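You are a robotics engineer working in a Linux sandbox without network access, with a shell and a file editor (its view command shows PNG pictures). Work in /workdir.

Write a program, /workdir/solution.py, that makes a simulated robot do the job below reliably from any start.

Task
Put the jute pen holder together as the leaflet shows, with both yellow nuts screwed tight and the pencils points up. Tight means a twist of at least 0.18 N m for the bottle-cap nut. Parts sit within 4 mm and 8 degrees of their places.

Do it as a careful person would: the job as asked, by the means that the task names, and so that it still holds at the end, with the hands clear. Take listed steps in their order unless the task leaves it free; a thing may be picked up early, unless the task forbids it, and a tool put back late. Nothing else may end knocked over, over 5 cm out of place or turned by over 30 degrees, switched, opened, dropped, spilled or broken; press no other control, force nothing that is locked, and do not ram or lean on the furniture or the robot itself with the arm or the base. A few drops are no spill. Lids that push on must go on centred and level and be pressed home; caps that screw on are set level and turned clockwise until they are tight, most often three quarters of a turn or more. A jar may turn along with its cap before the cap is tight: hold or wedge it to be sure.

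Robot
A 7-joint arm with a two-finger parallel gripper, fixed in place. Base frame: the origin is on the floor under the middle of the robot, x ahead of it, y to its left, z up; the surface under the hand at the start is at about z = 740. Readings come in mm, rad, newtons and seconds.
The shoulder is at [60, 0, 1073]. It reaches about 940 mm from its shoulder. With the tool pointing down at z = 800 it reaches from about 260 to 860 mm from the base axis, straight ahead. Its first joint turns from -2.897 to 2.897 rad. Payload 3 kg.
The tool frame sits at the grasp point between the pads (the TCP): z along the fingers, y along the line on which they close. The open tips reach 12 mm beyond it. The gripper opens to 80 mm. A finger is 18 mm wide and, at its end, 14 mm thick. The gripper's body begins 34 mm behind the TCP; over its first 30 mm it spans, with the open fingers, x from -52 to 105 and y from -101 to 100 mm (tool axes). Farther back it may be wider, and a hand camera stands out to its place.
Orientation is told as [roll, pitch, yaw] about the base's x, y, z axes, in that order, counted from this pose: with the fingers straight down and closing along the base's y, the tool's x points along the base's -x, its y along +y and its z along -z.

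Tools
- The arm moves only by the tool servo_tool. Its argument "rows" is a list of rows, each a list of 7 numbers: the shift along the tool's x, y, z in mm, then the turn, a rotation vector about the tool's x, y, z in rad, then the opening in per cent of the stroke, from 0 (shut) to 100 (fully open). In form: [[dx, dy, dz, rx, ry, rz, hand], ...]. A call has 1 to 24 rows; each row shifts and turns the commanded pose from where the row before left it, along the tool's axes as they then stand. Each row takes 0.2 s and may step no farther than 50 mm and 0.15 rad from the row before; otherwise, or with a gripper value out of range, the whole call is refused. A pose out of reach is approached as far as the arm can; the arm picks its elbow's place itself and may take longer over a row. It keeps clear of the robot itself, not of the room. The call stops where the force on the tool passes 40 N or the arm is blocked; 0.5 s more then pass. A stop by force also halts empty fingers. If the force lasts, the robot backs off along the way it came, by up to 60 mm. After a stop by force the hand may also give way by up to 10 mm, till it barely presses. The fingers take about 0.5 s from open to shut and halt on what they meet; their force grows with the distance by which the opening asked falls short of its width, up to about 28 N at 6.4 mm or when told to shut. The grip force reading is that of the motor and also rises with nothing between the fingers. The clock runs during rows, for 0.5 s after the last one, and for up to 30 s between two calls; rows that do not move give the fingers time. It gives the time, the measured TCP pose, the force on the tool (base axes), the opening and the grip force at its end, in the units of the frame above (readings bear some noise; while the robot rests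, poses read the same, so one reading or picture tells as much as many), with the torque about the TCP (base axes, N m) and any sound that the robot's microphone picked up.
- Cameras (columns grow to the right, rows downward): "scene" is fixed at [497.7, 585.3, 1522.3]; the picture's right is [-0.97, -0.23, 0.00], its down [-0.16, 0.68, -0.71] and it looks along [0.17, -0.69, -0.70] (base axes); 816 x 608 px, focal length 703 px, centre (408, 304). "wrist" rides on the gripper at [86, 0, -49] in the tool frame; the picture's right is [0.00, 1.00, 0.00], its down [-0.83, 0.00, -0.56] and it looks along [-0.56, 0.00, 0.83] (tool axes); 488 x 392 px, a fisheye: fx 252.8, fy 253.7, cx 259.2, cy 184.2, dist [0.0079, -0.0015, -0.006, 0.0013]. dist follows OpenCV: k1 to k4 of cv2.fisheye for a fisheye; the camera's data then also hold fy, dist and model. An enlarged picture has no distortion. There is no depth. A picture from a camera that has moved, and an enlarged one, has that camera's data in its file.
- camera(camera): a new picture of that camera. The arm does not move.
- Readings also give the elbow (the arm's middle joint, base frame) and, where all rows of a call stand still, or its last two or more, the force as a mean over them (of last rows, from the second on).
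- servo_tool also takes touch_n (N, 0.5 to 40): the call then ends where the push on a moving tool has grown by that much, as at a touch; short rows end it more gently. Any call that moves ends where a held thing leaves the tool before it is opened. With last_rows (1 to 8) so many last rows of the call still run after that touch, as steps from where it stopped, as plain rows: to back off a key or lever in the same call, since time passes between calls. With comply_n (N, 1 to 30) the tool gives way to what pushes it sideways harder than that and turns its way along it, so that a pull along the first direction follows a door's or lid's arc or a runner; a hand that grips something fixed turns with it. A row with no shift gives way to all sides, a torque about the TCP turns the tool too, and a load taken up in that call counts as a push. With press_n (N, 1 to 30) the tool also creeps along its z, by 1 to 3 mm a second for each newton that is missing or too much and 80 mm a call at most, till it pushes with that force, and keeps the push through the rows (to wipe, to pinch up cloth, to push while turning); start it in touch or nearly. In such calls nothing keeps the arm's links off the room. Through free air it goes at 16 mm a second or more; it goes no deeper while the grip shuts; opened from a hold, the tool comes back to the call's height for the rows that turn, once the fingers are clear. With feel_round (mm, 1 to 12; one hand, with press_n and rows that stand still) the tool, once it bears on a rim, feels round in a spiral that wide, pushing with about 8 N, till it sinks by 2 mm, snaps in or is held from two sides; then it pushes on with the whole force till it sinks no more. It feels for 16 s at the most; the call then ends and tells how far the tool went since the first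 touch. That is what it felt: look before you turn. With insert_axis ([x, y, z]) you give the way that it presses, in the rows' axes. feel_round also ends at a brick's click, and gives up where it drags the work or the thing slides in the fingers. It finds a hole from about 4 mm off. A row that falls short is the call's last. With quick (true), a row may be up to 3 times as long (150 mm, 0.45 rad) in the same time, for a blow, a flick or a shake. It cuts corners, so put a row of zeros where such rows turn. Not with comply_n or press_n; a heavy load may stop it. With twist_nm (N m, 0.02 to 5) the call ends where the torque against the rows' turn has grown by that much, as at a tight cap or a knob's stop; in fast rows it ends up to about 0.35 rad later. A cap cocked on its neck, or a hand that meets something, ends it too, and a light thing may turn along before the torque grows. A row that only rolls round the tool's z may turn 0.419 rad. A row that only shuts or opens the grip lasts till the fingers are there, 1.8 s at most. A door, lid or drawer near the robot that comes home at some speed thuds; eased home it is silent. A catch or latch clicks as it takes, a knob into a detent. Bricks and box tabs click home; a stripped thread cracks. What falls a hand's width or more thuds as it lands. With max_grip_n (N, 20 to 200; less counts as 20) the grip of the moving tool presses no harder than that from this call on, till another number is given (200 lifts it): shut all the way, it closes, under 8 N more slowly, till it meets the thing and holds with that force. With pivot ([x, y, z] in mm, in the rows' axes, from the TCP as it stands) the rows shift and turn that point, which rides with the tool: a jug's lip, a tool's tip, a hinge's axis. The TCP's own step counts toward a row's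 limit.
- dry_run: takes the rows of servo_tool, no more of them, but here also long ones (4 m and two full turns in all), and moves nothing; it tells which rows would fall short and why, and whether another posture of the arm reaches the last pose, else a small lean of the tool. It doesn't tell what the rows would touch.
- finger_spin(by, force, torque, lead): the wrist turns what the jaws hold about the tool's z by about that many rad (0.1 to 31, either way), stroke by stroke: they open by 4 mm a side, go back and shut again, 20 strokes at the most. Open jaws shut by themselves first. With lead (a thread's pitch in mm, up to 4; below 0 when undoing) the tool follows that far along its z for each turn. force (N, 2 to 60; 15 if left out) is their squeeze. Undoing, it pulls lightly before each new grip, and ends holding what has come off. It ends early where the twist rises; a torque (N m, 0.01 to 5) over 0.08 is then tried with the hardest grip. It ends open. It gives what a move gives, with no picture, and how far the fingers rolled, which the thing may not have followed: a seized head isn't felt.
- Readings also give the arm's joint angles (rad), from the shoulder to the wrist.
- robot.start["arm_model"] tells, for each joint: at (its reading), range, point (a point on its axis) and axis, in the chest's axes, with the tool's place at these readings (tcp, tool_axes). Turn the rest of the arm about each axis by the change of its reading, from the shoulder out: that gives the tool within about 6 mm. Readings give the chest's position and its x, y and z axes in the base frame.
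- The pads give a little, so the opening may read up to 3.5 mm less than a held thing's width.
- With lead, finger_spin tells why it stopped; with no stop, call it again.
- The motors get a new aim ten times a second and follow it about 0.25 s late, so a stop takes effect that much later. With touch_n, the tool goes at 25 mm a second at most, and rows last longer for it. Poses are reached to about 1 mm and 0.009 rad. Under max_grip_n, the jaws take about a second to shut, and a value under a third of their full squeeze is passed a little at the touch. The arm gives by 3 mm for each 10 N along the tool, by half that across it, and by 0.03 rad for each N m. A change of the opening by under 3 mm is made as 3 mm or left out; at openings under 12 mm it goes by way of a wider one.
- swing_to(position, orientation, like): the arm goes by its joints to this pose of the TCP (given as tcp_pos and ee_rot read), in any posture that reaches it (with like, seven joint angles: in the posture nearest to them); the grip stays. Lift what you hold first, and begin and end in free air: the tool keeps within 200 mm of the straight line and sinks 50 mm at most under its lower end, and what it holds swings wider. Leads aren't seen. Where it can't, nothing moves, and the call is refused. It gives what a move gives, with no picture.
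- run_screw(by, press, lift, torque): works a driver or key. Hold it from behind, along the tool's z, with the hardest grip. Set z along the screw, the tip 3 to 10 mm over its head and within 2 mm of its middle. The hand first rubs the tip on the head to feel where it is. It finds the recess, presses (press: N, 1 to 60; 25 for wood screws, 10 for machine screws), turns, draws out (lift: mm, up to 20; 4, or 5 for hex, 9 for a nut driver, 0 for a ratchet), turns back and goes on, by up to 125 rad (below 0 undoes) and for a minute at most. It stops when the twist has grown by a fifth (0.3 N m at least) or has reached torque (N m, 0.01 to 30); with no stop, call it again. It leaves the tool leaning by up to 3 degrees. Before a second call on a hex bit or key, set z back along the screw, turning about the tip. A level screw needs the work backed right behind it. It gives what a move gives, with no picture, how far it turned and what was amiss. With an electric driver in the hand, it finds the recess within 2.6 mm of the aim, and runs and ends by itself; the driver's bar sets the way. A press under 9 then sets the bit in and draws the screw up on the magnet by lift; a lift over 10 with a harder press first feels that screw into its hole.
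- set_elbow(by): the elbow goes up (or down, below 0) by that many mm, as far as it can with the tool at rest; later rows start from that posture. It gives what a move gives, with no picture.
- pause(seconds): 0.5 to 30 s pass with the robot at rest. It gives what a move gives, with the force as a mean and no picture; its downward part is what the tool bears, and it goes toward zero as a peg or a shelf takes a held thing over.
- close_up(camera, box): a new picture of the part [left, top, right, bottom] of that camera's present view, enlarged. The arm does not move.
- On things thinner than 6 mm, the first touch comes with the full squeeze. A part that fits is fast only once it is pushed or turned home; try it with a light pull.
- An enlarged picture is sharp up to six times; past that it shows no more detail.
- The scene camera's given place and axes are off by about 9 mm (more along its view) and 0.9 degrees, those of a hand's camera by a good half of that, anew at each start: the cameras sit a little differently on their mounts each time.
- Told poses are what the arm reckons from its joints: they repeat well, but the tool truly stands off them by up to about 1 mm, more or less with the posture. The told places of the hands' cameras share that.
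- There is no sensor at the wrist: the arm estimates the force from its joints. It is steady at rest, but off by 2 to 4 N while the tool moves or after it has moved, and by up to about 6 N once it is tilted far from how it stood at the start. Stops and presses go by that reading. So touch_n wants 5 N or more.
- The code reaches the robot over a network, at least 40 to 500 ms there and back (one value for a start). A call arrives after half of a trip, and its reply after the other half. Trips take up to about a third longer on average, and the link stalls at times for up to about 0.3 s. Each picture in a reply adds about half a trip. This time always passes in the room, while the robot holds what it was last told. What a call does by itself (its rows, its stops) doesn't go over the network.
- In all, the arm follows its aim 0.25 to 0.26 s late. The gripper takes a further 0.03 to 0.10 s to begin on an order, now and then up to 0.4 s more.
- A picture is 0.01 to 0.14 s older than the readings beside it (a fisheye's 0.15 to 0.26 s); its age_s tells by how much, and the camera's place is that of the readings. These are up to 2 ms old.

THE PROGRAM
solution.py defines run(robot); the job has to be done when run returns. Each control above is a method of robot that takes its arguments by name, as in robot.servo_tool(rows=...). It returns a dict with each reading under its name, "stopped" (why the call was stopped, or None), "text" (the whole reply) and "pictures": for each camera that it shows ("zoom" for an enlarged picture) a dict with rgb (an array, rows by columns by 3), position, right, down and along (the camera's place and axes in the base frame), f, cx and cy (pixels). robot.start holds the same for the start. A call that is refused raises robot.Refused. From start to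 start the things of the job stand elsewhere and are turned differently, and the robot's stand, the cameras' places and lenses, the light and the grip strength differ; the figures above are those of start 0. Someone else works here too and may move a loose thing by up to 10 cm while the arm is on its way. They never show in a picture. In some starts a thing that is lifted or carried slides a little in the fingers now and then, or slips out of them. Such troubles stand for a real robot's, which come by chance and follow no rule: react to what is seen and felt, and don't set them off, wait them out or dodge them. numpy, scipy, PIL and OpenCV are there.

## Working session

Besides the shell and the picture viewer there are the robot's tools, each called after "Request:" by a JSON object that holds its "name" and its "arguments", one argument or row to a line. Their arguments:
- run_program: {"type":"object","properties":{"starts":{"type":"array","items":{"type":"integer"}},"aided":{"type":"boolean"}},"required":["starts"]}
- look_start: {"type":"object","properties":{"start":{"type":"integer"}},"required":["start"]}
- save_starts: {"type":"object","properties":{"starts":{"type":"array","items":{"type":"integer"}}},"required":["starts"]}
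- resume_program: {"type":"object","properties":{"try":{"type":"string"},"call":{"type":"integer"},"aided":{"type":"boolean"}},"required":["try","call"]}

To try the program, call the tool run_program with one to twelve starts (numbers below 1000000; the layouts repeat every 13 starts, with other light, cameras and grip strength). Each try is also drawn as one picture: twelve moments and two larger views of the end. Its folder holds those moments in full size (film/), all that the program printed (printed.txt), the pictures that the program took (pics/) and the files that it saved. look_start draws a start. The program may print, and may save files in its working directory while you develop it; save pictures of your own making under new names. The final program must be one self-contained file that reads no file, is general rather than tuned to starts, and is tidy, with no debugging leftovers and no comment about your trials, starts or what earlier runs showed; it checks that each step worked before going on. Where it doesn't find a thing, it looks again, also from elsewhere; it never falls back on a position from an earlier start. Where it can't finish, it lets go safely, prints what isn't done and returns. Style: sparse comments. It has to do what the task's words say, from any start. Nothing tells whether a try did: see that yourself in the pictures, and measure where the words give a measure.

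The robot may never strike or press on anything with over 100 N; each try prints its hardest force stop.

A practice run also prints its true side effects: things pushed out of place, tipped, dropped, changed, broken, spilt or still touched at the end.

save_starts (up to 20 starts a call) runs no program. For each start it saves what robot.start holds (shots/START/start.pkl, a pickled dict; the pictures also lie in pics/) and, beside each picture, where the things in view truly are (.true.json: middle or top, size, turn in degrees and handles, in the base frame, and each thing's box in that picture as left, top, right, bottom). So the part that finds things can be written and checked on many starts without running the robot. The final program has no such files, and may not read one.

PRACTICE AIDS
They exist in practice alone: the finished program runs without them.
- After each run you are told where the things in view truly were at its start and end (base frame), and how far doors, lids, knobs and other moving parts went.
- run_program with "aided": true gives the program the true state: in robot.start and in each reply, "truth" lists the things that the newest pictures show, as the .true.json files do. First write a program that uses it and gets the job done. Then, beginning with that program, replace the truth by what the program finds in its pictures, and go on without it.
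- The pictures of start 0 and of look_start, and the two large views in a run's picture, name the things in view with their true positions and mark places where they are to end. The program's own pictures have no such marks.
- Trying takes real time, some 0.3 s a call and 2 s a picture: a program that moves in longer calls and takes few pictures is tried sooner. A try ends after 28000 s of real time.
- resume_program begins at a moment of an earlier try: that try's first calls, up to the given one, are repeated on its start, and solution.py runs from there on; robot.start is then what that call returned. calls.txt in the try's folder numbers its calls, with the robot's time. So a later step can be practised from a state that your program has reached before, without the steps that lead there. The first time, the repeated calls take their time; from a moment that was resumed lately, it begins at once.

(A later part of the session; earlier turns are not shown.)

```bash
cd /workdir && cat src/d_parts.py src/e_fit.py
```

```text
# ---------------------------------------------------------------- the kit and the hand (mm)

SIDES = (-1, 1)
SLAB, BLOCK_TOP, COLLAR_TOP, STUD_TOP = 18, 46, 30, 66
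ROW, CAN_X, STUD_X, HOLE_Y, HOLE_X = 16, 33, 105, -41, 42
TALL, SHORT, REEL, YOKE, NUT, BANGLE, DIVIDER, EARS, PENCIL = 117, 70, 34, 5, 15, 12, 56, 16, 135


def countersunk(at):
    return disc(5.5, (BLOCK_TOP - 1.25, BLOCK_TOP), "block", at), disc(4.35, (SLAB + 2, BLOCK_TOP - 1.25), "hole", at)


def can(height):
    return [disc(24.9, (1.5, height - 0.8), "twine", holes=[disc(21.1, (2, height - 0.8), "copper")])]


def divider(paint, slot_up):
    thick, middle, top = (-1.9, 1.9), DIVIDER / 2, DIVIDER
    solids = [box((s * 2.5, s * 19.7), thick, (0, top - EARS), paint) for s in SIDES]
    solids += [box((s * 2.5, s * 25), thick, (top - EARS, top), paint) for s in SIDES]
    return solids + [box((-2.6, 2.6), thick, (0, middle) if slot_up else (middle, top), paint)]


def pencil(paint):
    """Its z runs from the butt to the point."""
    cone = [disc(3.2 - 0.56 * i, (116.5 + 3 * i, 119.5 + 3 * i), "cedar") for i in range(4)]
    return [disc(3.5, (0, 116.5), paint), *cone, disc(0.7, (128.5, PENCIL))]


SHAPES = {
    "base": [
        box((-124.7, 124.7), (-54.8, 54.8), (2.6, SLAB), "marble"),
        box((-61.9, 61.9), (HOLE_Y - 10.8, HOLE_Y + 10.8), (SLAB, BLOCK_TOP), "block",
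            [hole for i in (-1, 0, 1) for hole in countersunk((i * HOLE_X, HOLE_Y))]),
        *(tube(29.25, 26.4, (SLAB, COLLAR_TOP - 1.3), "brass", (s * CAN_X, ROW)) for s in SIDES),
        *(disc(2.95, (SLAB, STUD_TOP - 0.8), "steel", (s * STUD_X, ROW)) for s in SIDES)],
    "tall can": can(TALL),
    "short can": can(SHORT),
    "reel": [disc(13.4, (0.2, 3.6), "beech"),
             disc(12.7, (3.6, REEL - 3.8), "thread", holes=[disc(3.6, (5, REEL - 3.8), "hole")]),
             disc(13.4, (REEL - 3.8, REEL - 0.3), "beech", holes=[disc(3.6, (0, REEL - 0.3), "hole")])],
    "yoke": [box((-66, 66), (-34.1, 34.1), (0.8, 4.2), "teal",
                 [disc(26.35, (0.8, 4.2), "teal", (s * CAN_X, 0)) for s in SIDES]),
             *(box((s * 66, s * 121), (-16.1, 16.1), (0.8, 4.2), "teal",
                   [disc(4.1, (0.8, 4.2), "teal", (s * STUD_X, 0))]) for s in SIDES)],
    "nut": [disc(14.95, (0.3, NUT - 0.8), "yellow"), disc(13.1, (0.1, 0.3), "insert")],
    "red bangle": [tube(29.85, 26.3, (0.9, BANGLE - 1.1), "red")],
    "green bangle": [tube(29.85, 26.3, (0.9, BANGLE - 1.1), "green")],
    "orange divider": divider("orange", True),
    "blue divider": divider("blue", False),
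    "leaflet": [Solid(False, Pose(R=rot(EX * -28.5 * DEG)) * Pose((0, 1, 150)), (211, 1, 150), "paper"),
                box((-211, 211), (150, 230), (0, 120))],
    "cradle": [*(box((s * 55, s * 65), (-34, 34), (0, 16)) for s in SIDES), box((-55, 55), (-7, 7), (0, 6))],
    "divider rack": [box((-30, 30), (-41, 41), (0, 17))],
    "pencil rack": [box((-43, 43), (-51, 51), (0, 4)),
                    *(box((s * 33, s * 43), (-51, 51), (4, 14.5)) for s in SIDES)],
    **{paint + " pencil": pencil(paint) for paint in ("red", "yellow", "blue")},
}


def part(kind, pose):
    return Thing(kind, SHAPES[kind], pose)


def fingers(opening, painted=False):
    pad, side = ("pad", "finger") if painted else ("", "")
    solids = []
    for s in SIDES:
        y = opening / 2
        solids += [box((-8.5, 8.5), (s * y, s * (y + 9.8)), (-5.5, 10.2), pad),
                   box((-8.5, 8.5), (s * (y + 9.8), s * (y + 14.8)), (-5.5, 10.2), side),
                   box((-10.5, 10.5), (s * (y + 8), s * (y + 20)), (-16, -4.5)),
                   box((-11, 11), (s * (y + 10), s * (y + 26)), (-36, -16))]
    return solids


PALM = [box((-20, 20), (-101, 101), (-50, -34)), box((-25, 25), (-103, 101), (-80, -50)),
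        box((-31, 31), (-104, 101), (-112, -80)), box((-52, -28), (-17, 17), (-85, -44))]
CAMERA = [Solid(False, Pose((87, 0, -64), rot(EY * -34 * DEG)), (13, 13, 13), ""),
          Solid(False, Pose((54, 0, -82), rot(EY * -24 * DEG)), (28, 6, 6), "")]
HAND = [*PALM, *CAMERA, disc(45, (-175, -108)), box((-22, 22), (-100, 96), (-152, -112))]


# ---------------------------------------------------------------- fitting outlines

# hue and its tolerance in degrees, least and most saturation
PAINTS = {
    "teal": (177, 20, 0.28, 1.0),
    "green": (105, 45, 0.28, 1.0),
    "red": (2, 13, 0.46, 1.0),
    "yellow": (49, 11, 0.52, 1.0),
    "orange": (22, 10, 0.64, 1.0),
    "blue": (226, 20, 0.28, 1.0),
    "brass": (48, 9, 0.38, 1.0),
    "block": (18, 9, 0.24, 0.70),
    "copper": (14, 18, 0.72, 1.0),
    "beech": (38, 7, 0.28, 0.62),
    "cedar": (35, 12, 0.15, 0.58),
    "twine": (31, 9, 0.22, 0.60),
    "wood": (31, 6, 0.24, 0.54),
    "marble": (0, 180, 0.0, 0.22),
    "paper": (0, 180, 0.0, 0.20),
    "thread": (0, 180, 0.0, 0.32),
    "insert": (0, 180, 0.0, 0.32),
    "steel": (0, 180, 0.0, 0.28),
    "finger": (0, 180, 0.0, 0.25),
}
WOOD = np.array([1.0, 0.8, 0.59])
DARK = ("hole", "pad")
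CLOSE_TO_WOOD = ("beech", "cedar", "twine")
BLEACHED = ("yellow", "orange", "red", "beech")


def soft(x):
    return 0.5 + 0.5 * np.tanh(x)


def likeness(rgb, paint):
    hue, tolerance, least, most = PAINTS[paint]
    hsv = cv2.cvtColor(np.ascontiguousarray(rgb, np.float32), cv2.COLOR_RGB2HSV)
    glare = soft((rgb[..., 0] - 238) / 8) if paint in BLEACHED else 0
    off = np.abs((hsv[..., 0] - hue - 8 * glare + 180) % 360 - 180)
    like = soft((tolerance + 8 * glare - off) / 2.5) if tolerance < 180 else np.ones_like(off)
    if least > 0:
        like = like * soft((hsv[..., 1] - least * (1 - 0.45 * glare)) / 0.05)
    if most < 1:
        like = like * soft((most - hsv[..., 1]) / 0.05)
    return like


def white_balance(views):
    """Gains that give the commonest colour, the table's, its usual tint."""
    pixels = np.vstack([view.rgb[view.clear][::7] for view in views]) + 1
    tints, tint = np.log(pixels / pixels[:, :1]), np.log(WOOD)
    for reach in (0.4, 0.15, 0.08, 0.08):
        near = np.abs(tints - tint).max(1) < reach
        if near.any():
            tint = np.median(tints[near], 0)
    return (WOOD / np.exp(tint)).astype(np.float32)


def side_score(paint, beyond, near, far):
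    """How well colours on the two sides of an edge fit a paint on the near side."""
    if paint in DARK:
        return soft(np.log((far.sum(-1) + 20) / (near.sum(-1) + 20)) / 0.15 - 1)
    if paint not in PAINTS or (paint, beyond) == ("twine", "copper"):
        return np.ones(near.shape[:-1])
    score = 0.05 + 0.95 * likeness(near, paint)
    if not beyond and paint not in CLOSE_TO_WOOD:
        score = score * (1 - 0.8 * likeness(far, paint))
    return score


class Outline:
    """Points where a thing's paint meets another in one view."""

    def __init__(self, view, camera, thing, others=(), step=2.0):
        self.view = view
        eye = thing.pose.inv()(camera.p)
        shapes = [s for solid in thing.solids if solid.paint for s in (solid, *solid.holes)]
        found = [shape.edges(eye, step) for shape in shapes]
        self.shape = np.concatenate([np.full(len(p), i) for i, (p, _) in enumerate(found)])
        self.points, tangents = (np.vstack(column) for column in zip(*found))
        self.across = unit(np.cross(tangents, self.points - eye))
        uv = view.project(thing.pose(self.points), camera)
        ahead = (thing.pose(self.points) - camera.p) @ camera.R[:, 2] > 10
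        tangents = tangents[self.keep(view.inside(uv, 6) & ahead)]

        world, across = thing.pose(self.points), self.across @ thing.pose.R.T
        reach = np.linalg.norm(world - camera.p, axis=1)
        offsets = np.array([-1.0, -0.04, 0.04, 1.0])
        rays = unit(world + offsets[:, None, None] * across - camera.p).reshape(-1, 3)
        depth, paint, owner = (a.reshape(4, -1) for a in cast([thing, *others], camera.p, rays))
        mine = (owner[1:3] == 0) & (np.abs(depth[1:3] - reach) < 2.5)
        clean = (paint[0] == paint[1]) & (paint[2] == paint[3]) & (paint[1] != paint[2])
        covered = ((owner > 0) & (depth < reach - 2.5)).any(0)
        painted = (mine & (paint[1:3] != "")).any(0)
        self.paints, self.foreign = paint[1:3].T, owner[1:3].T > 0
        tangents = tangents[self.keep(painted & clean & ~covered)]

        self.uv = view.project(thing.pose(self.points), camera)
        self.along = unit(view.project(thing.pose(self.points + 0.1 * tangents), camera) - self.uv)
        outward = (view.project(thing.pose(self.points + 0.1 * self.across), camera) - self.uv) * 10
        self.normal = self.along[:, ::-1] * (1, -1)
        self.scale = (outward * self.normal).sum(1)
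        self.normal *= np.sign(self.scale)[:, None]
        self.scale = np.abs(self.scale)

    def keep(self, mask):
        for name in ("points", "across", "shape", "paints", "foreign"):
            if hasattr(self, name):
                setattr(self, name, getattr(self, name)[mask])
        return mask

    def scan(self, reach, taps):
        """Scores each place within reach (mm) across the outline as the edge."""
        self.pitch = np.maximum(reach * self.scale / taps, 0.7)
        self.taps = taps
        offsets = np.arange(-taps - 3, taps + 4) * self.pitch[:, None]
        line = self.uv[:, None] + offsets[..., None] * self.normal[:, None]
        spread = np.maximum(0.3 * self.scale, 1)[:, None, None] * self.along[:, None]
        colour = np.mean([self.view.sample(line + k * spread) for k in (-1, -0.5, 0, 0.5, 1)], 0)
        slope = ndimage.gaussian_filter1d(colour, 1.1, axis=1, order=1)[:, 3:-3]
        self.slope = np.linalg.norm(slope, axis=-1)
        contrast = self.slope / (colour[:, 3:-3].mean(-1) + 25)
        self.score = contrast / (contrast + 0.04) * self.view.inside(line[:, 3:-3])
        for a, b in set(map(tuple, self.paints)):
            rows = (self.paints == (a, b)).all(1)
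            before, after = colour[rows, :-6], colour[rows, 6:]
            for side, fits in enumerate((side_score(a, b, before, after), side_score(b, a, after, before))):
                self.score[rows] *= np.maximum(fits, 0.35 * self.foreign[rows, side, None])

    def match(self, expected, width):
        """Takes the best edge near each expected offset (pixels)."""
        rows = np.arange(len(self.uv))
        slope = self.slope
        peak = np.zeros(slope.shape, bool)
        peak[:, 1:-1] = (slope[:, 1:-1] >= slope[:, :-2]) & (slope[:, 1:-1] > slope[:, 2:])
        offsets = np.arange(-self.taps, self.taps + 1) * self.pitch[:, None]
        width = np.maximum(width * self.scale, 1.5 * self.pitch)[:, None]
        value = peak * self.score * np.exp(-0.5 * ((offsets - expected[:, None]) / width) ** 2)
        best = np.clip(value.argmax(1), 1, 2 * self.taps - 1)
        a, b, c = (slope[rows, best + k] for k in (-1, 0, 1))
        fine = np.clip(0.5 * (a - c) / np.minimum(a - 2 * b + c, -1e-6), -0.5, 0.5)
        self.offset = offsets[rows, best] + fine * self.pitch
        self.weight = self.score[rows, best] * (value[rows, best] > 0.03)

    def shift(self, camera, pose):
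        return ((self.view.project(pose(self.points), camera) - self.uv) * self.normal).sum(1)


class Sight:
    """A thing in a view; place(x) gives the camera's and the thing's pose for parameters x."""

    def __init__(self, view, thing, place, others=(), step=2.0):
        self.view, self.thing, self.place, self.others, self.step = view, thing, place, others, step

    def outline(self, x):
        camera, pose = self.place(x)
        outline = Outline(self.view, camera, self.thing.at(pose), self.others, self.step)
        nudges = np.eye(len(x)) * 1e-4
        outline.jacobian = np.column_stack([outline.shift(*self.place(x + d)) / 1e-4 for d in nudges])
        return outline


def fit(sights, sigma, trials=None, reaches=(2.5, 1.0), x=None):
    """Parameters that lay the outlines on the pictures' edges, and the share of them that fits."""
    sigma = np.asarray(sigma, float)
    x = np.zeros(len(sigma)) if x is None else np.array(x, float)
    if trials is not None:
        total = np.zeros(len(trials))
        for o in (sight.outline(x) for sight in sights):
            if len(o.uv):
                shifts = trials @ o.jacobian.T
                o.scan(np.percentile(np.abs(shifts / o.scale).max(0), 80) + 1, 30)
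                score = ndimage.maximum_filter1d(o.score, 3, axis=1)
                index = np.rint(shifts / o.pitch).astype(int) + o.taps
                valid = (index >= 0) & (index <= 2 * o.taps)
                total += (score[np.arange(len(o.uv)), np.clip(index, 0, 2 * o.taps)] * valid).sum(1)
        x = x + trials[(total * np.exp(-((trials / sigma) ** 2).sum(1) / 60)).argmax()]
    share = 0.0
    for reach in reaches:
        outlines = [o for o in (sight.outline(x) for sight in sights) if len(o.uv)]
        if sum(len(o.uv) for o in outlines) < 10:
            return x, 0.0
        for o in outlines:
            o.scan(reach, 14)
        scale = np.concatenate([o.scale for o in outlines])
        jacobian = np.vstack([o.jacobian for o in outlines]) / scale[:, None]
        step = np.zeros(len(x))
        for width in reach * np.array([0.7, 0.4, 0.25]):
            for o in outlines:
                o.match(o.jacobian @ step, width)
            offset = np.concatenate([o.offset for o in outlines]) / scale
            weight = np.concatenate([o.weight for o in outlines])
            noise = np.hypot(0.5 * width, 0.4 / scale)
            for _ in range(4):
                error = offset - jacobian @ step
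                w = weight / (1 + (error / noise) ** 2) ** 2 / (2 * noise) ** 2
                normal = (jacobian.T * w) @ jacobian + np.diag(sigma ** -2)
                step = np.linalg.solve(normal, jacobian.T @ (w * offset) - x / sigma ** 2)
        x = x + step
        error = offset - jacobian @ step
        share = np.mean(np.clip(weight * 5 - 0.75, 0, 1) * (np.abs(error) < np.hypot(0.4, 0.8 / scale)))
    return x, float(share)


def grid(size, **axes):
    """Trial parameters: for each index ('i0', ...) a pair of reach and spacing."""
    ranges = [np.zeros(1)] * size
    for name, (reach, spacing) in axes.items():
        n = int(round(reach / spacing))
        ranges[int(name[1:])] = np.arange(-n, n + 1) * spacing
    return np.array(list(itertools.product(*ranges)))
```

```bash
cd /workdir && cat src/f_arm.py src/g_chart.py src/g_world.py
```

```text
# ---------------------------------------------------------------- arm and cameras

class Arm:
    def __init__(self, robot):
        self.robot, self.reading = robot, robot.start
        self.kin = Kinematics(robot.start)
        self.aim = self.pose
        self.opening = 80.0

    @property
    def pose(self):
        return reading_pose(self.reading)

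    @property
    def joints(self):
        return np.array(self.reading["joint angles"])

    @property
    def width(self):
        return self.reading["grip_width"]

    @property
    def gripping(self):
        return self.reading["grasp_force"] > 2 and self.width > 1.2

    def rows(self, poses, step, turn):
        rows, last = [], self.aim
        for pose in poses:
            spin = rotvec(last.R.T @ pose.R)
            n = int(np.ceil(max(np.linalg.norm(pose.p - last.p) / step, np.linalg.norm(spin) / turn, 1e-9)))
            for i in range(n):
                shift = (pose.p - last.p) / n @ last.R @ rot(spin * i / n)
                rows.append([*map(float, shift), *map(float, spin / n), self.opening / 0.8])
            last = pose
        return rows

    def send(self, rows, **guard):
        for i in range(0, len(rows), 24):
            self.reading = self.robot.servo_tool(rows=rows[i:i + 24], **guard)
            if self.reading["stopped"]:
                return False
        return True

    def still(self, count):
        return [[0, 0, 0, 0, 0, 0, self.opening / 0.8]] * count

    def holds(self):
        """A soft thing gives in the grip, so a slack grip is read a second time."""
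        if not self.gripping:
            self.grip(self.opening)
        return self.gripping

    def false_alarm(self):
        return "left the tool" in (self.reading["stopped"] or "") and self.holds()

    def move(self, *poses, step=40, turn=0.14, rest=2, free=True, **guard):
        """Straight through the poses. A free move ends in the air, where the reading shows the aim."""
        for _ in range(4):
            done = self.send(self.rows(poses, step, turn) + self.still(rest), **guard)
            self.aim = self.pose if free or not done else poses[-1]
            if not self.false_alarm():
                break
            poses = poses[np.argmin([np.linalg.norm(pose.p - self.aim.p) for pose in poses]):]
        return done

    def feel(self, pose, step, push, rest=1):
        """Towards a pose till the push has grown by so much."""
        return self.move(pose, step=step, rest=rest, free=False, touch_n=push)

    def grip(self, opening, **limit):
        self.opening = float(np.clip(opening, 0, 80))
        for _ in range(3):
            if self.send(self.still(2), **limit):
                break
            self.aim = self.pose

    def swing(self, pose, joints):
        angles = Rotation.from_matrix(pose.R @ DOWN).as_euler("xyz")
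        for _ in range(4):
            try:
                self.reading = self.robot.swing_to(position=pose.p.tolist(), orientation=angles.tolist(),
                                                   like=[float(q) for q in joints])
            except self.robot.Refused:
                return False
            self.aim = self.pose
            if not self.false_alarm():
                break
        self.send(self.still(1))
        self.aim = self.pose
        return True


class Eyes:
    """Takes pictures and corrects them for the wrist camera's mounting and colour cast."""

    def __init__(self, arm):
        self.arm, self.robot = arm, arm.robot
        self.lens = View(self.robot.start["pictures"]["wrist"])
        self.mount, self.pictures = arm.pose.inv() * self.lens.told, 1
        self.correction = np.zeros(6)
        self.gains = np.ones(3, np.float32)

    def camera(self, tool):
        return (tool * self.mount).nudged(self.correction)

    def correct(self, view):
        view.camera = view.told.nudged(self.correction)
        if view.dist is not None:
            view.clear = view.uncovered([view.hand])
        return view

    def wrist(self, picture):
        view = View(picture)
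        view.rgb *= self.gains
        self.pictures += 1
        off = (self.arm.pose * self.mount).inv() * view.told
        self.mount = self.mount.nudged(np.r_[off.p, rotvec(off.R)] / self.pictures)
        view.tool, view.width = view.told * self.mount.inv(), self.arm.width
        view.hand = Thing("hand", PALM + fingers(view.width), view.tool)
        return self.correct(view)

    def wide(self):
        return self.wrist(self.robot.camera(camera="wrist")["pictures"]["wrist"])

    def zoom(self, points, margin):
        """A close-up of these points and of margin (mm) round them."""
        camera = self.camera(self.arm.pose)
        around = np.vstack([camera.R.T[:2], -camera.R.T[:2]]) * margin
        uv = self.lens.project((np.reshape(points, (-1, 1, 3)) + around).reshape(-1, 3), camera)
        size = self.lens.rgb.shape[1::-1]
        low, high = np.clip(uv.min(0), 0, size), np.clip(uv.max(0), 0, size)
        if (high - low).min() < 12:
            return self.wide()
        reply = self.robot.close_up(camera="wrist", box=[float(v) for v in (*low, *high)])
        return self.wrist(reply["pictures"]["zoom"])

    def looking_at(self, point, axes, distance):
        """The tool's pose that shows the point from that far, clear of the fingers."""
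        camera = self.camera(Pose(R=axes))
        return Pose(point - distance * camera.R @ rot(EX * 8 * DEG) @ EZ - camera.p, axes)


# ---------------------------------------------------------------- searching the table

CELL = 2.5
MARKS = ("teal", "green", "red", "yellow", "orange", "blue", "brass", "block", "marble", "copper",
         "hole", "beech", "thread", "insert")
# paints that stand out by their brightness, and the size in pixels of the surroundings they are compared with
SHADES = {"hole": 5, "beech": 14, "twine": 25}


def mark(view, paint):
    like = likeness(view.rgb, paint) if paint in PAINTS else 1
    if paint in SHADES:
        light = np.log(view.rgb.sum(-1) + 20)
        light -= cv2.GaussianBlur(light, (0, 0), SHADES[paint] * (4 if view.dist is None else 1))
        like = like * (soft((-0.25 - light) / 0.1) if paint in DARK else soft((light - 0.1) / 0.08))
    return like.astype(np.float32)


def stencil(thing):
    """For each of a thing's paints: its height and where it shows from above."""
    reach = max(np.abs(thing.pose(s.edges(EZ, 10)[0])[:, :2]).max() for s in thing.solids) * 1.15 + 14
    axis = np.arange(-int(reach / CELL), int(reach / CELL) + 1) * CELL
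    x, y = np.meshgrid(axis, axis)
    eye = EZ * 2e4
    rays = unit(np.column_stack([x.ravel(), y.ravel(), 0 * x.ravel()]) - eye)
    paints = cast([thing], eye, rays)[1]
    filled = [Solid(s.round, s.pose, s.half, "") for s in thing.solids]
    heights = eye[2] + rays[:, 2] * cast([Thing("", filled, thing.pose)], eye, rays)[0]
    marks = [paint for paint in MARKS if (paints == paint).sum() > 3] or ["twine"]
    return [(paint, round(np.median(heights[paints == paint])), (paints == paint).reshape(x.shape)) for paint in marks]


class Chart:
    """Wide views laid on level planes, to look for things by their paints."""

    def __init__(self, views, table, centre, reach):
        self.views, self.table = views, table
        axis = np.arange(-reach, reach, CELL)
        self.x, self.y = np.meshgrid(centre[0] + axis, centre[1] + axis)
        self.masks = [view.clear.astype(np.float32) for view in views]
        self.places = {}

    def explain(self, thing):
        """Leaves out the pixels that show this thing."""
        for view, mask in zip(self.views, self.masks):
            mask *= view.uncovered([thing], 0)

    def samples(self, paint, height):
        if height not in self.places:
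            points = np.stack([self.x, self.y, np.full(self.x.shape, self.table + height)], -1)
            self.places[height] = [view.project(points).astype(np.float32) for view in self.views]
        for view, mask, uv in zip(self.views, self.masks, self.places[height]):
            yield view.sample(uv, mark(view, paint)), view.sample(uv, mask) * view.inside(uv)

    def layer(self, paint, height):
        likes, seen = map(np.array, zip(*self.samples(paint, height)))
        count = seen.sum(0)
        return (likes * seen).sum(0) / (count + 0.3), count / (count + 0.3)

    def find(self, thing, yaws, count):
        """The likeliest poses, with scores, of a thing that rests on the table as given."""
        layers = [(*self.layer(paint, height), mask) for paint, height, mask in stencil(thing)]
        best, turn = np.full(self.x.shape, -1.0), np.zeros(self.x.shape)
        for yaw in yaws:
            score = 0
            for like, seen, mask in layers:
                spin = cv2.getRotationMatrix2D((len(mask) // 2,) * 2, -yaw / DEG, 1)
                inner = cv2.warpAffine(mask.astype(np.float32), spin, mask.shape)
                away = ndimage.distance_transform_edt(inner < 0.5) * CELL
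                outer = ((away > 4) & (away < 11)).astype(np.float32)
                shown = np.maximum(cv2.filter2D(seen, -1, inner / inner.sum()), 0.6)
                score = score + cv2.filter2D(like, -1, inner / inner.sum() - outer / outer.sum()) / shown
            better = score > best
            best[better], turn[better] = score[better], yaw
        found = []
        for _ in range(count):
            at = np.unravel_index(best.argmax(), best.shape)
            found.append((best[at] / len(layers), flat(self.x[at], self.y[at], self.table, turn[at]) * thing.pose))
            best[np.hypot(self.x - self.x[at], self.y - self.y[at]) < 26] = -1
        return found


class Silhouette:
    """Where a view shows a part's paints that the known things do not account for."""

    ALIKE = {"red": "copper", "orange": "copper", "copper": "red", "yellow": "brass", "thread": "marble"}

    def __init__(self, view, thing, others):
        paints = {shape.paint for solid in thing.solids for shape in (solid, *solid.holes)} - {"", "hole", "cedar", "insert"}
        depth, known = view.render([view.hand, *others])
        doubtful = np.isin(known, ["paper", *paints, *(self.ALIKE.get(paint, paint) for paint in paints)])
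        self.depth, doubtful = (cv2.resize(image.astype(np.float32), view.rgb.shape[1::-1])
                                for image in (np.minimum(depth, 1e3), ndimage.binary_dilation(doubtful)))
        like = np.max([mark(view, paint) for paint in paints], 0) * (1 - 0.65 * doubtful)
        self.view, self.like = view, 0.85 * like + 0.15 * cv2.GaussianBlur(like, (0, 0), view.f[0] / 60)

    def score(self, points):
        uv = self.view.project(points)
        hidden = self.view.sample(uv, self.depth) < np.linalg.norm(points - self.view.camera.p, axis=-1) - 3
        return np.where(hidden | ~self.view.inside(uv), 0.3, self.view.sample(uv, self.like))


def tumble(thing, views, others, centre, reach, count):
    """The likeliest poses, with scores, of a part that may lean any way above a place on the table."""
    rng = np.random.default_rng(len(views))
    silhouettes = [Silhouette(view, thing, others) for view in views]
    points = rng.permutation(np.vstack([s.cloud for s in thing.solids if s.paint not in ("", "cedar", "insert")]))[:70]
    pivot = points.mean(0)

    def score(places):
        return np.mean([s.score(places) for s in silhouettes], 0) * (places[..., 2] > centre[2] - 2)

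    def rate(turns, places):
        return score((points - pivot) @ turns.transpose(0, 2, 1) + places[:, None]).mean(1)

    seeds = centre + rng.uniform((-reach, -reach, 0), (reach, reach, 160), (600, 600, 3))
    seeds = seeds.reshape(-1, 3)[np.argsort(-score(seeds).ravel())[:500]]
    turns = Rotation.from_quat(rng.normal(size=(6000, 4))).as_matrix()
    places = rng.choice(seeds, len(turns)) - np.einsum("nij,nj->ni", turns, rng.choice(points - pivot, len(turns)))
    scores = rate(turns, places)
    for size in np.geomspace(700, 150, 70):
        keep = np.argsort(-scores)[:int(size)]
        turns, places, scores = turns[keep], places[keep], scores[keep]
        steps = rng.normal(size=(len(keep), 6)) * rng.uniform(0, size / 700, (len(keep), 1))
        tried = Rotation.from_rotvec(0.3 * steps[:, :3]).as_matrix() @ turns, places + 9 * steps[:, 3:]
        rated = rate(*tried)
        better = rated > scores
        turns[better], places[better], scores[better] = tried[0][better], tried[1][better], rated[better]
    found = []
    for _ in range(count):
        i = scores.argmax()
        found.append((scores[i], Pose(places[i] - turns[i] @ pivot, turns[i])))
        scores[(np.linalg.norm(places - places[i], axis=1) < 15) & (np.abs(turns[:, :, 2] @ turns[i, :, 2]) > 0.96)] = 0
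    return found


# ---------------------------------------------------------------- what stands where

class Skyline:
    """How high things stand at and near each place."""

    def __init__(self, points, table, walls):
        self.walls = walls
        heights = np.full((400, 400), float(table))
        np.maximum.at(heights, self.cells(points), points[:, 2])
        self.heights = ndimage.maximum_filter(heights, 7)

    @staticmethod
    def cells(points):
        return tuple(np.clip(points[:, :2] // 6 + 200, 0, 399).astype(int).T)

    def headroom(self, points):
        return (points[:, 2] - self.heights[self.cells(points)]).min()

    def room(self, points):
        return min([self.headroom(points)] + [wall.distance(points).min() - 8 for wall in self.walls])


class World:
    def __init__(self, table):
        self.table = table
        self.base, self.middle = None, np.array([450.0, 0.0, table])
        self.loose, self.fitted, self.fixed, self.walls = [], [], [], []
        self.clutter = self.bare = np.zeros((0, 2))
        self.mishaps = []

    def things(self, *without):
        everything = [self.base, *self.fitted, *self.loose, *self.fixed]
        return [thing for thing in everything if thing and thing not in without]

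    def mounted(self, kind):
        return next((thing for thing in (self.base, *self.fitted) if thing.kind == kind), None)

    def around(self, point, *without):
        return [thing for thing in self.things(*without) if thing.distance(point) < 130]

    def move_base(self, pose):
        shift = pose * self.base.pose.inv()
        for thing in (self.base, *self.fitted):
            thing.pose = shift * thing.pose

    def unclutter(self, *things):
        """What has been recognised is no longer clutter."""
        places = np.column_stack([self.clutter, np.full(len(self.clutter), self.table)])
        self.clutter = self.clutter[np.min([thing.distance(places) for thing in things], 0) > 16]

    def obstacles(self, point, *without, reach=300):
        """Points of what surely stands near a point, and of how low and how high unknown things may stand."""
        layers = [np.column_stack([self.clutter, np.full(len(self.clutter), self.table + h)]) for h in (24, 53)]
        things = [thing for thing in self.things(*without) + self.walls if thing not in without]
        known = np.vstack([np.zeros((0, 3)), *(thing.points() for thing in things)])
        return [p[np.linalg.norm(p[:, :2] - point[:2], axis=1) < reach] for p in (known, *layers)]

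    def skyline(self, *without):
        points = np.vstack(self.obstacles(np.zeros(3), *self.walls, *without, reach=np.inf))
        return Skyline(points, self.table, self.walls)

    def arm_room(self, limbs):
        """How far the arm keeps from the walls and the leaflet."""
        big = self.walls + [thing for thing in self.fixed if thing.kind == "leaflet"]
        return min([100] + [thing.distance(limbs).min() - ARM_RADIUS for thing in big])

    def ill_luck(self, tool):
        """How often the hand has been blocked on its way to about this pose."""
        return sum(np.linalg.norm((tool.p - other.p)[:2]) < 25 and angle_between(tool, other) < 0.25
                   for other in self.mishaps)

    def hidden(self, eye, points, *without):
        """The share of these points that other things hide."""
        away = np.reshape(points, (-1, 3)) - eye
        return np.mean(cast(self.things(*without), eye, unit(away))[0] < np.linalg.norm(away, axis=1) - 3)

    def free_spot(self, thing, shoulder):
        """A bare place on the table that is easy to reach and has room for the thing."""
        near, needed = thing.pose.p, 160 if thing.kind == "yoke" else 105
        taken = np.vstack(self.obstacles(near, thing, reach=np.inf))[:, :2]
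        places = np.column_stack([self.bare, np.full(len(self.bare), self.table)])
        room = np.min([cKDTree(taken).query(self.bare)[0], *(wall.distance(places) - 110 for wall in self.walls)], 0)
        radius = np.linalg.norm(self.bare - shoulder[:2], axis=1)
        cost = np.linalg.norm(self.bare - near[:2], axis=1) + 5 * np.maximum(np.abs(radius - 550) - 120, 0)
        return places[(cost + 0.5 * np.maximum(needed - room, 0) ** 2).argmin()]
```

```bash
cd /workdir && cat src/h_plan.py src/i_move.py
```

```text
# ---------------------------------------------------------------- choosing grasps

PAD = 3.0
EYE = np.array([86.0, 0.0, -49.0])
ROUND = np.arange(0, 360, 10) * DEG
TWOFOLD = np.array([0, np.pi])
TILTS = (0, 10, 18, 25, 32, 40, 47, 54, -10, -20, -30, -38, -46, -54)
HAND_POINTS = np.vstack([solid.edges(EZ, 25)[0] for solid in HAND])


class Grasp:
    """The tool's pose in a part's frame, with the pads' middle at a point of it."""

    def __init__(self, point, width, tilt, yaw=0, roll=0, cost=0.0):
        axes = tool_axes(yaw * DEG, tilt * DEG, roll * DEG)
        self.pose = Pose(np.array(point, float) - axes[:, 2] * PAD, axes)
        self.width, self.cost = width, cost + 0.4 * (tilt / 20) ** 2 + 0.1 * abs(roll)


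def over(floor, tilt):
    """The lowest height of the pads' middle that keeps the tips off a floor."""
    return floor + 10.6 * np.cos(tilt * DEG) + 8.5 * abs(np.sin(tilt * DEG))


def off_table(height, tilt):
    """The pads' offset from a thin part that lies on its side, with the tips just bearing on the table."""
    return np.sign(tilt) * (height - over(-3, 90 - abs(tilt)))


def round_grasps(width, heights):
    """Across a round part: by its middle, or a little short of it where the hand leans far."""
    return [Grasp((-np.sign(t) * short, 0, max(h, over(0, t))), width, t, cost=c + 0.6 * short)
            for t in TILTS for h, c in heights for short in ((0, 5) if abs(t) > 28 else (0,))]


def grasps(kind):
    """The ways to hold a part, the turns about its axis that leave it the same, and how it may be rocked."""
    if kind.endswith("can"):
        top = TALL if kind == "tall can" else SHORT
        return round_grasps(50, [(top - 17, 0), (top - 8, 2), (top / 2, 2)]), ROUND, (0, 6, -6)
    if kind == "reel":
        return round_grasps(26, [(20, 0), (26, 2), (32, 5)]), ROUND, (0, 8, -8, 16, -16)
    if kind == "nut":
        from_below = [Grasp((0, 0, NUT - h), 30, t, cost=-12) for t, h in ((130, 13.5), (126, 17), (-144, 15))]
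        return round_grasps(30, [(0, 0), (17, 4)]) + from_below, ROUND, (0, 7, -7, 14, -14)
    if kind.endswith("bangle"):
        return round_grasps(60, [(0, 0)]), ROUND, (0,)
    if kind == "yoke":
        return [Grasp((x, 0, max(z, over(floor, t))), width, t, yaw=180, roll=r, cost=x / 30 + c)
                for x, width in ((44, 68), (52, 68), (79, 32)) for z, floor, c in ((4, -8, 0), (8, -2, 1.5))
                for t in (0, 8, 16, 25, 34) for r in (0, -5, 5, -10, 10) if width * np.tan(abs(r) * DEG) < 7
                ], TWOFOLD, (0,)
    if kind.endswith("divider"):
        holds = [(t, DIVIDER - depth, c) for t in TILTS for depth, c in ((5, 0), (1, 1.5))]
        faces = [Grasp((x, 0, h), 4, t, cost=c + 0.5 + abs(x - 13 * np.sign(-t or 1)) / 13)
                 for x in (0, 13, -13) for t, h, c in holds]
        edges = [Grasp((0, 0, h), 50, t, yaw=90 + skew, cost=c + abs(skew) / 5)
                 for skew in (0, 11, -11) for t, h, c in holds]
        lying = [Grasp((0, off_table(2, t), DIVIDER - 8), 50, t, yaw=90, cost=3) for t in (56, 66, -44, -54, -66)]
        return faces + edges + lying, TWOFOLD, (0,)
    return [Grasp((x, 0, z), 7, t, cost=c + abs(z - 72) / 10 + abs(t - 54) / 40 - 0.4 * (t / 20) ** 2)
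            for z in (62, 72, 82) for t in (46, 54, 62, 70, -68, -78)
            for x, c in ((0, 0), (-3 * np.sign(t), 1), (off_table(3.5, t), 6))], np.arange(0, 360, 6) * DEG, (0,)


def pinches(kind):
    """Where a part can be taken at all: a point, the axis that the pads close on, and the width there."""
    if kind.endswith("can"):
        top = TALL if kind == "tall can" else SHORT
        return [((0, 0, z), "y", 50) for z in (top - 15, top - 5, top / 2, 10)] + [((0, 23, top - 6), "y", 4)]
    if kind == "reel":
        return [((0, 0, z), "y", 26) for z in (17, 30, 5)] + [((0, 0, REEL / 2), "z", REEL)]
    if kind == "nut":
        return [((0, 0, z), "y", 30) for z in (11, 4)] + [((0, 0, NUT / 2), "z", NUT)]
    if kind.endswith("bangle"):
        return [((0, 0, 8), "y", 60), ((0, 28, 7), "y", 4), ((0, 28, BANGLE / 2), "z", BANGLE)]
    if kind == "yoke":
        return [((x, 0, 3), "y", 68 if x < 66 else 32) for x in (0, 25, 55, 79, 112)] + [((0, 24, 2.5), "z", YOKE)]
    if kind.endswith("divider"):
        return [((0, 0, 48), "x", 50), ((0, 0, 20), "x", 40), ((0, 0, 28), "z", DIVIDER),
                *(((x, 0, z), "y", 4) for x, z in ((0, 50), (18, 50), (13, 28), (13, 7)))]
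    return [((0, 0, z), "y", 7) for z in (65, 85, 45, 105, 20)]


def rough_grasps(kind):
    """Ways to get hold of an awkwardly placed part, down to the very corners of the pads."""
    found = []
    for rank, (point, line, width) in enumerate(pinches(kind)):
        corner = 8 + (width / 12 if kind.endswith(("can", "bangle")) else 0)
        shifts = (0, 0), (0, 6), (7, 6), (-7, 6), (corner, corner), (-corner, corner)
        for side, angle, (x, back) in itertools.product((0, 180), range(-170, 170, 17), shifts):
            turns = {"x": (angle, 90 + side, 0), "y": (angle, side, 0), "z": (0, angle, 90 - side)}[line]
            grasp = Grasp(point, width, *turns)
            grasp.pose = grasp.pose * Pose((x, 0, -back))
            grasp.cost = rank + min(grasp.cost, 4) + 0.03 * (x * x + back * back)
            found += [grasp] * (side == 0 or line == "z" or any(point[:2]))
    return found


def clearance(solids, tool, points):
    local = tool.inv()(points)
    near = local[(np.abs(local - (20, 0, -80)) < (115, 130, 125)).all(1)]
    return min([25.0] + [solid.distance(near).min() for solid in solids if len(near)])


def way_out(tool):
    """Upwards, in the plane between the pads."""
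    return unit(EZ - tool.R[:, 1] * tool.R[2, 1])


class Stance:
    """A pose of the tool on a part, how wide the fingers may open there, and what speaks against it."""

    def __init__(self, pose, spin, cost):
        self.pose, self.spin, self.cost = pose, spin, cost
        self.opening = self.room = self.joints = self.step = None
        self.lift = self.stroke = 0


class Site:
    """Where a part is to be taken or left."""

    def __init__(self, kin, world, thing, pose, gaps, hover):
        self.kin, self.world, self.thing, self.pose = kin, world, thing, pose
        self.gaps, self.hover = gaps, hover
        self.hard, self.low, self.tall = world.obstacles(pose.p, thing)

    def stances(self, grasp, spins, rocks=(0,), lift=0):
        """Stances within reach, the handiest first."""
        found = []
        rises = self.pose.R[2] @ Rotation.from_rotvec(np.outer(spins, EZ)).as_matrix() @ grasp.pose.R
        for spin, rock in itertools.product(spins[(rises[:, 2] < -0.15) & (np.abs(rises[:, 1]) < 0.45)], rocks):
            tool = self.pose.up(lift) * Pose(R=rot(EZ * spin)) * grasp.pose
            middle, axes = tool(EZ * PAD), rot(np.cross(tool.R[:, 1], EZ) * rock * DEG) @ tool.R
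            tool = Pose(middle - axes[:, 2] * PAD, axes)
            slack = self.kin.slack(tool)
            if slack > 0:
                heading = np.arctan2(-tool.R[0, 1], tool.R[1, 1])
                cost = 0.25 * abs(wrap(heading - self.kin.azimuth(tool.p))) + 0.25 * abs(rock)
                found.append(Stance(tool, spin, cost + 4 * np.exp(-slack / 15) + 4 * np.exp(-slack / 3)))
        return sorted(found, key=lambda stance: stance.cost)

    def admits(self, stance, width):
        """Checks a stance against the surroundings and the arm, and adds to its cost."""
        pose, table = stance.pose, self.world.table
        body = pose(HAND_POINTS)[:, 2].min() - table
        tips = pose([(x, y * (width / 2 + 19), 12) for x in (-7, 7) for y in SIDES])
        if body < 2 or tips[:, 2].min() < table - 1.5:
            return False
        body = min(body, clearance(HAND, pose, self.hard))
        if body < 0.5:
            return False
        options = []
        for gap in self.gaps:
            opening = min(width + 2 * gap, 80)
            room = min(clearance(fingers(opening), pose.moved(way_out(pose) * h), self.hard) for h in (0, 9))
            options.append((0.3 * max(0, 3.5 - room) ** 2 + 0.3 * (self.gaps[0] - gap), opening, room))
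            if room > 3.5:
                break
        cost, stance.opening, room = min(options)
        stance.room = min(room, body)
        q = stance.joints = self.kin.posture(pose) if room > 0 and self.kin.slack(pose.up(self.hover)) > 0 else None
        high = None if q is None else self.kin.solve(pose.up(self.hover), q)
        elbow_room = -1 if high is None else min(self.world.arm_room(self.kin.limbs(joints)) for joints in (q, high))
        if elbow_room < 0:
            return False
        cost += 0.1 * max(0, 30 - elbow_room)
        cost += 0.06 * max(0, 9 - body) ** 2 + 3 * (clearance(HAND, pose, self.tall) < 3)
        cost += 6 * (clearance(HAND + fingers(stance.opening), pose, self.low) < 3)
        cost += 2 * self.world.hidden(pose.up(self.hover)(EYE), pose(EZ * PAD), self.thing)
        cost += 7 * self.world.ill_luck(pose)
        stance.cost += cost + max(self.kin.strain(q), self.kin.strain(high))
        return True

    def best(self, stances, width, limit):
        best = None
        for stance in stances:
            if stance.cost >= limit:
                break
            if self.admits(stance, width) and stance.cost < limit:
                best, limit = stance, stance.cost
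        return best

    def stroke(self, stances, width):
        """The best clockwise run of stances, told by its first one."""
        usable = {round(s.spin / DEG / 10) % 36: s for s in stances
                  if self.admits(s, width) and s.room > 2.5 and s.cost < 6}
        best = None
        for first, stance in usable.items():
            run = [stance]
            while len(run) < 15 and (first - len(run)) % 36 in usable:
                run.append(usable[(first - len(run)) % 36])
                if np.abs(run[-1].joints - run[-2].joints).max() > 0.6:
                    break
                cost = np.mean([s.cost for s in run]) + 25 / (len(run) - 1)
                if len(run) > 4 and (not best or cost < best[0]):
                    best = cost, stance, (len(run) - 1) * 10 * DEG
        if best:
            cost, stance, stance.stroke = best
            stance.cost = cost
            return stance


class Target(Site):
    """Where a part is to be left. Where the hand cannot follow it down, it may drop by so much."""

    def __init__(self, kin, world, thing, step):
        super().__init__(kin, world, thing, world.base.pose * step.seat, (4, 3), 60)
        self.step, self.host, self.drop = step, world.mounted(step.host), step.drop
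        self.spins = grasps(thing.kind)[1]

    def lifts(self, grasp):
        if not self.host:
            return range(0, self.drop + 1, 4)
        points = self.host.points()
        for lift in range(0, self.drop + 1, 2):
            tool = self.pose.up(lift) * grasp.pose
            if clearance(HAND, tool, points) > 2.5 and clearance(fingers(grasp.width), tool, points) > 1:
                return [lift]
        return []

    def stance(self, grasp, limit):
        for lift in self.lifts(grasp):
            extra = self.step.cost + lift * (0.12 if self.host else 0.5)
            put = extra < limit and self.best(self.stances(grasp, self.spins, lift=lift), grasp.width, limit - extra)
            if put:
                put.step, put.lift, put.cost = self.step, lift, put.cost + extra
                return put
        return None


def plan_put(targets, grasp, limit=90):
    """The best stance for leaving a part at one of these targets, or None."""
    best = None
    for target in targets:
        best = target.stance(grasp, best.cost - 0.3 if best else limit) or best
    return best


def plan_move(kin, world, thing, targets=(), rough=False):
    """The best grasp for taking a part, to one of the targets if any are given, with its stance, or None."""
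    family, spins, rocks = grasps(thing.kind)
    if rough:
        family, spins, rocks = rough_grasps(thing.kind), spins[::1 + len(spins) // 30], (0, 15, -15)
    here = Site(kin, world, thing, thing.pose, (7, 5, 3), 50)
    own = part(thing.kind, Pose()).points()
    best, limit = None, 40
    for grasp in sorted(family, key=lambda g: g.cost):
        stances = grasp.cost < limit and here.stances(grasp, spins, rocks)
        if stances and clearance(HAND + fingers(grasp.width + 10), grasp.pose, own) >= 2:
            pick = here.best(stances, grasp.width, limit - grasp.cost)
            put = pick and (plan_put(targets, grasp, limit - grasp.cost - pick.cost) if targets else Stance(None, 0, 0))
            if put:
                best, limit = (grasp, pick), grasp.cost + pick.cost + put.cost
    return best


def plan_strokes(kin, world, nut, seat):
    """The stance that allows the longest turns of a nut in its seat, or None."""
    site = Site(kin, world, nut, seat, (4, 3), 60)
    best, limit = None, 14
    for grasp in sorted(grasps("nut")[0], key=lambda g: g.cost):
        stance = grasp.cost + 2 < limit and site.stroke(site.stances(grasp, ROUND), grasp.width)
        if stance and grasp.cost + stance.cost < limit:
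            best, limit = stance, grasp.cost + stance.cost
    return best


# ---------------------------------------------------------------- getting about

class Mover:
    """Takes the hand, and what it holds, from place to place without touching anything."""

    def __init__(self, arm, eyes, world):
        self.arm, self.kin, self.eyes, self.world = arm, arm.kin, eyes, world
        self.held = None

    def outline(self):
        """Points on the hand and its load, in the tool's frame."""
        points = [HAND_POINTS, *(solid.edges(EZ, 25)[0] for solid in fingers(self.arm.width))]
        return np.vstack(points + ([self.held.points()[::7]] if self.held else []))

    def check_grip(self):
        if self.held and not self.arm.holds():
            raise Setback(f"the {self.held.kind} slipped out")

    def feel(self, *args):
        done = self.arm.feel(*args)
        self.check_grip()
        return done

    def go(self, *poses, **options):
        arm = self.arm
        unhindered = arm.move(*poses, **options) or "blocked" in arm.reading["stopped"]
        self.check_grip()
        if not unhindered or np.linalg.norm(arm.pose.p - poses[-1].p) > 6 or angle_between(arm.pose, poses[-1]) > 0.2:
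            self.world.mishaps.append(poses[-1])
            raise Setback("the way was blocked")

    def raised(self, pose, joints, level, points):
        """The pose lifted till its lowest point is at that level, and moved in or out if the reach asks for it."""
        high = pose.up(max(0, self.world.table + level - pose(points)[:, 2].min()))
        outward = (high.p - self.kin.shoulder) * (1, 1, 0)
        for _ in range(40):
            if high.p[2] > pose.p[2] and self.kin.slack(high) < 3:
                high = high.moved(unit(outward) * 4 * np.sign(550 - np.linalg.norm(outward)))
        return high, self.kin.solve(high, joints)

    def inward(self, pose, joints, distance):
        """The pose drawn towards the middle of the bench."""
        pose = pose.moved(unit((self.world.middle - pose.p) * (1, 1, 0)) * distance)
        return pose, None if joints is None else self.kin.solve(pose, joints)

    def margin(self, a, b, sky, points):
        """By how much a swing between two postures has more room than it needs. Near its ends it needs little."""
        share = np.linspace(0, 1, int(np.abs(b - a).max() / 0.05) + 2)
        rooms = np.array([min(sky.room(self.kin.forward(q)[0](points)), self.world.arm_room(self.kin.limbs(q)))
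                          for q in a + np.outer(share, b - a)])
        return (rooms - np.minimum(12, np.minimum(rooms[0] + 50 * share, rooms[-1] + 50 * share[::-1]) - 1)).min()

    def route(self, goal, joints, sky, points):
        """Ways out from the hand's place and from the goal, between whose ends the arm can swing."""
        tops = [thing.points()[:, 2].max() - self.world.table for thing in self.world.loose]
        best, most = None, -12
        for detours in ((0, 0), (0, 110), (110, 0), (110, 110), (220, 220)):
            for level in range(int(max([50] + tops)) + 20, 340, 20):
                ends = self.raised(self.arm.pose, self.arm.joints, level, points), self.raised(goal, joints, level, points)
                (first, a), (last, b) = (self.inward(*end, detour) for end, detour in zip(ends, detours))
                if a is None or b is None:
                    continue
                headroom = min(sky.headroom(pose.moved((end.p - pose.p) * share)(points))
                               for pose, (end, _) in zip((first, last), ends) for share in np.linspace(0, 1, 8))
                margin = min(headroom - 12, self.margin(a, b, sky, points)) if headroom > 0 else -99
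                if margin > most + 1 or margin > 0:
                    best, most = ([ends[0][0], first], b, ends[1][0]), margin
                if margin > 0:
                    return best
        if not best:
            raise Setback("no free way was found")
        return best

    def swing(self, joints):
        """By the joints; a swing that bows out far goes in halves, so that its path is known."""
        arm = self.arm
        path = [self.kin.forward(q)[0] for q in np.linspace(arm.joints, joints, 13)]
        bow = np.array([pose.p for pose in path]) - np.linspace(path[0].p, path[-1].p, 13)
        if bow[:, 2].min() < -35 or np.linalg.norm(bow, axis=1).max() > 130:
            self.swing((arm.joints + joints) / 2)
            path = path[6:]
        if not arm.swing(path[-1], joints):
            self.go(*path[1:])
        self.check_grip()
        if np.linalg.norm(arm.pose.p - path[-1].p) > 15:
            raise Setback("the way was blocked")

    def travel(self, goal, joints=None, opening=None):
        arm = self.arm
        joints = self.kin.posture(goal) if joints is None else self.kin.solve(goal, joints)
        self.world.mishaps.append(goal)
        if joints is None:
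            raise Setback("a place is out of reach")
        sky, points, start = self.world.skyline(), self.outline(), arm.pose
        turn = rotvec(start.R.T @ goal.R)
        line = [Pose(start.p + (goal.p - start.p) * t, start.R @ rot(turn * t)) for t in np.linspace(0, 1, 12)]
        rooms = [sky.room(pose(points)) for pose in line]
        slight = np.linalg.norm((goal.p - start.p)[:2]) < 8 and np.linalg.norm(turn) < 0.05
        if np.abs(joints - arm.joints).max() > 0.5 or (min(rooms) < 12 and not slight):
            for _ in range(3):
                way_up, posture, over_goal = self.route(goal, joints, sky, points)
                expected = self.kin.solve(way_up[-1], arm.joints)
                if np.linalg.norm(way_up[-1].p - arm.pose.p) > 3:
                    self.go(*way_up, step=30, rest=0)
                if expected is None or np.abs(expected - arm.joints).max() < 0.12:
                    break
            self.swing(posture)
            if np.linalg.norm(over_goal.p - arm.pose.p) > 20:
                self.go(over_goal, step=30, rest=0)
        arm.opening = arm.opening if self.held else opening or arm.opening
        self.go(goal, step=25)
        self.world.mishaps.remove(goal)

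    def vantage(self, points, distance, turn=0, tilt=-10, *without):
        """Goes where the camera sees the points well, as nearly as may be from the given side."""
        points = np.reshape(points, (-1, 3))
        centre, sky, outline = points.mean(0), self.world.skyline(), self.outline()
        options = []
        for t, lean, far in itertools.product((0, 35, -35, 70, -70, 115, -115, 160), (-20, 0, 18), (0, 60, 130)):
            axes = tool_axes(self.kin.azimuth(centre) + t * DEG, lean * DEG)
            pose = self.eyes.looking_at(centre, axes, distance + far)
            if self.kin.slack(pose) > 10 and sky.room(pose(outline)) > 25:
                hidden = self.world.hidden(pose(EYE), points[::len(points) // 30 + 1], *without)
                cost = abs(wrap((t - turn) * DEG)) + abs(lean - tilt) / 40 + far / 80
                options.append((cost + 4 * hidden + 7 * self.world.ill_luck(pose), pose))
        for _, pose in sorted(options, key=lambda option: option[0]):
            joints = self.kin.posture(pose)
            if joints is not None and self.world.arm_room(self.kin.limbs(joints)) > 15:
                return self.travel(pose, joints)
        raise Setback("a place cannot be looked at")
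```

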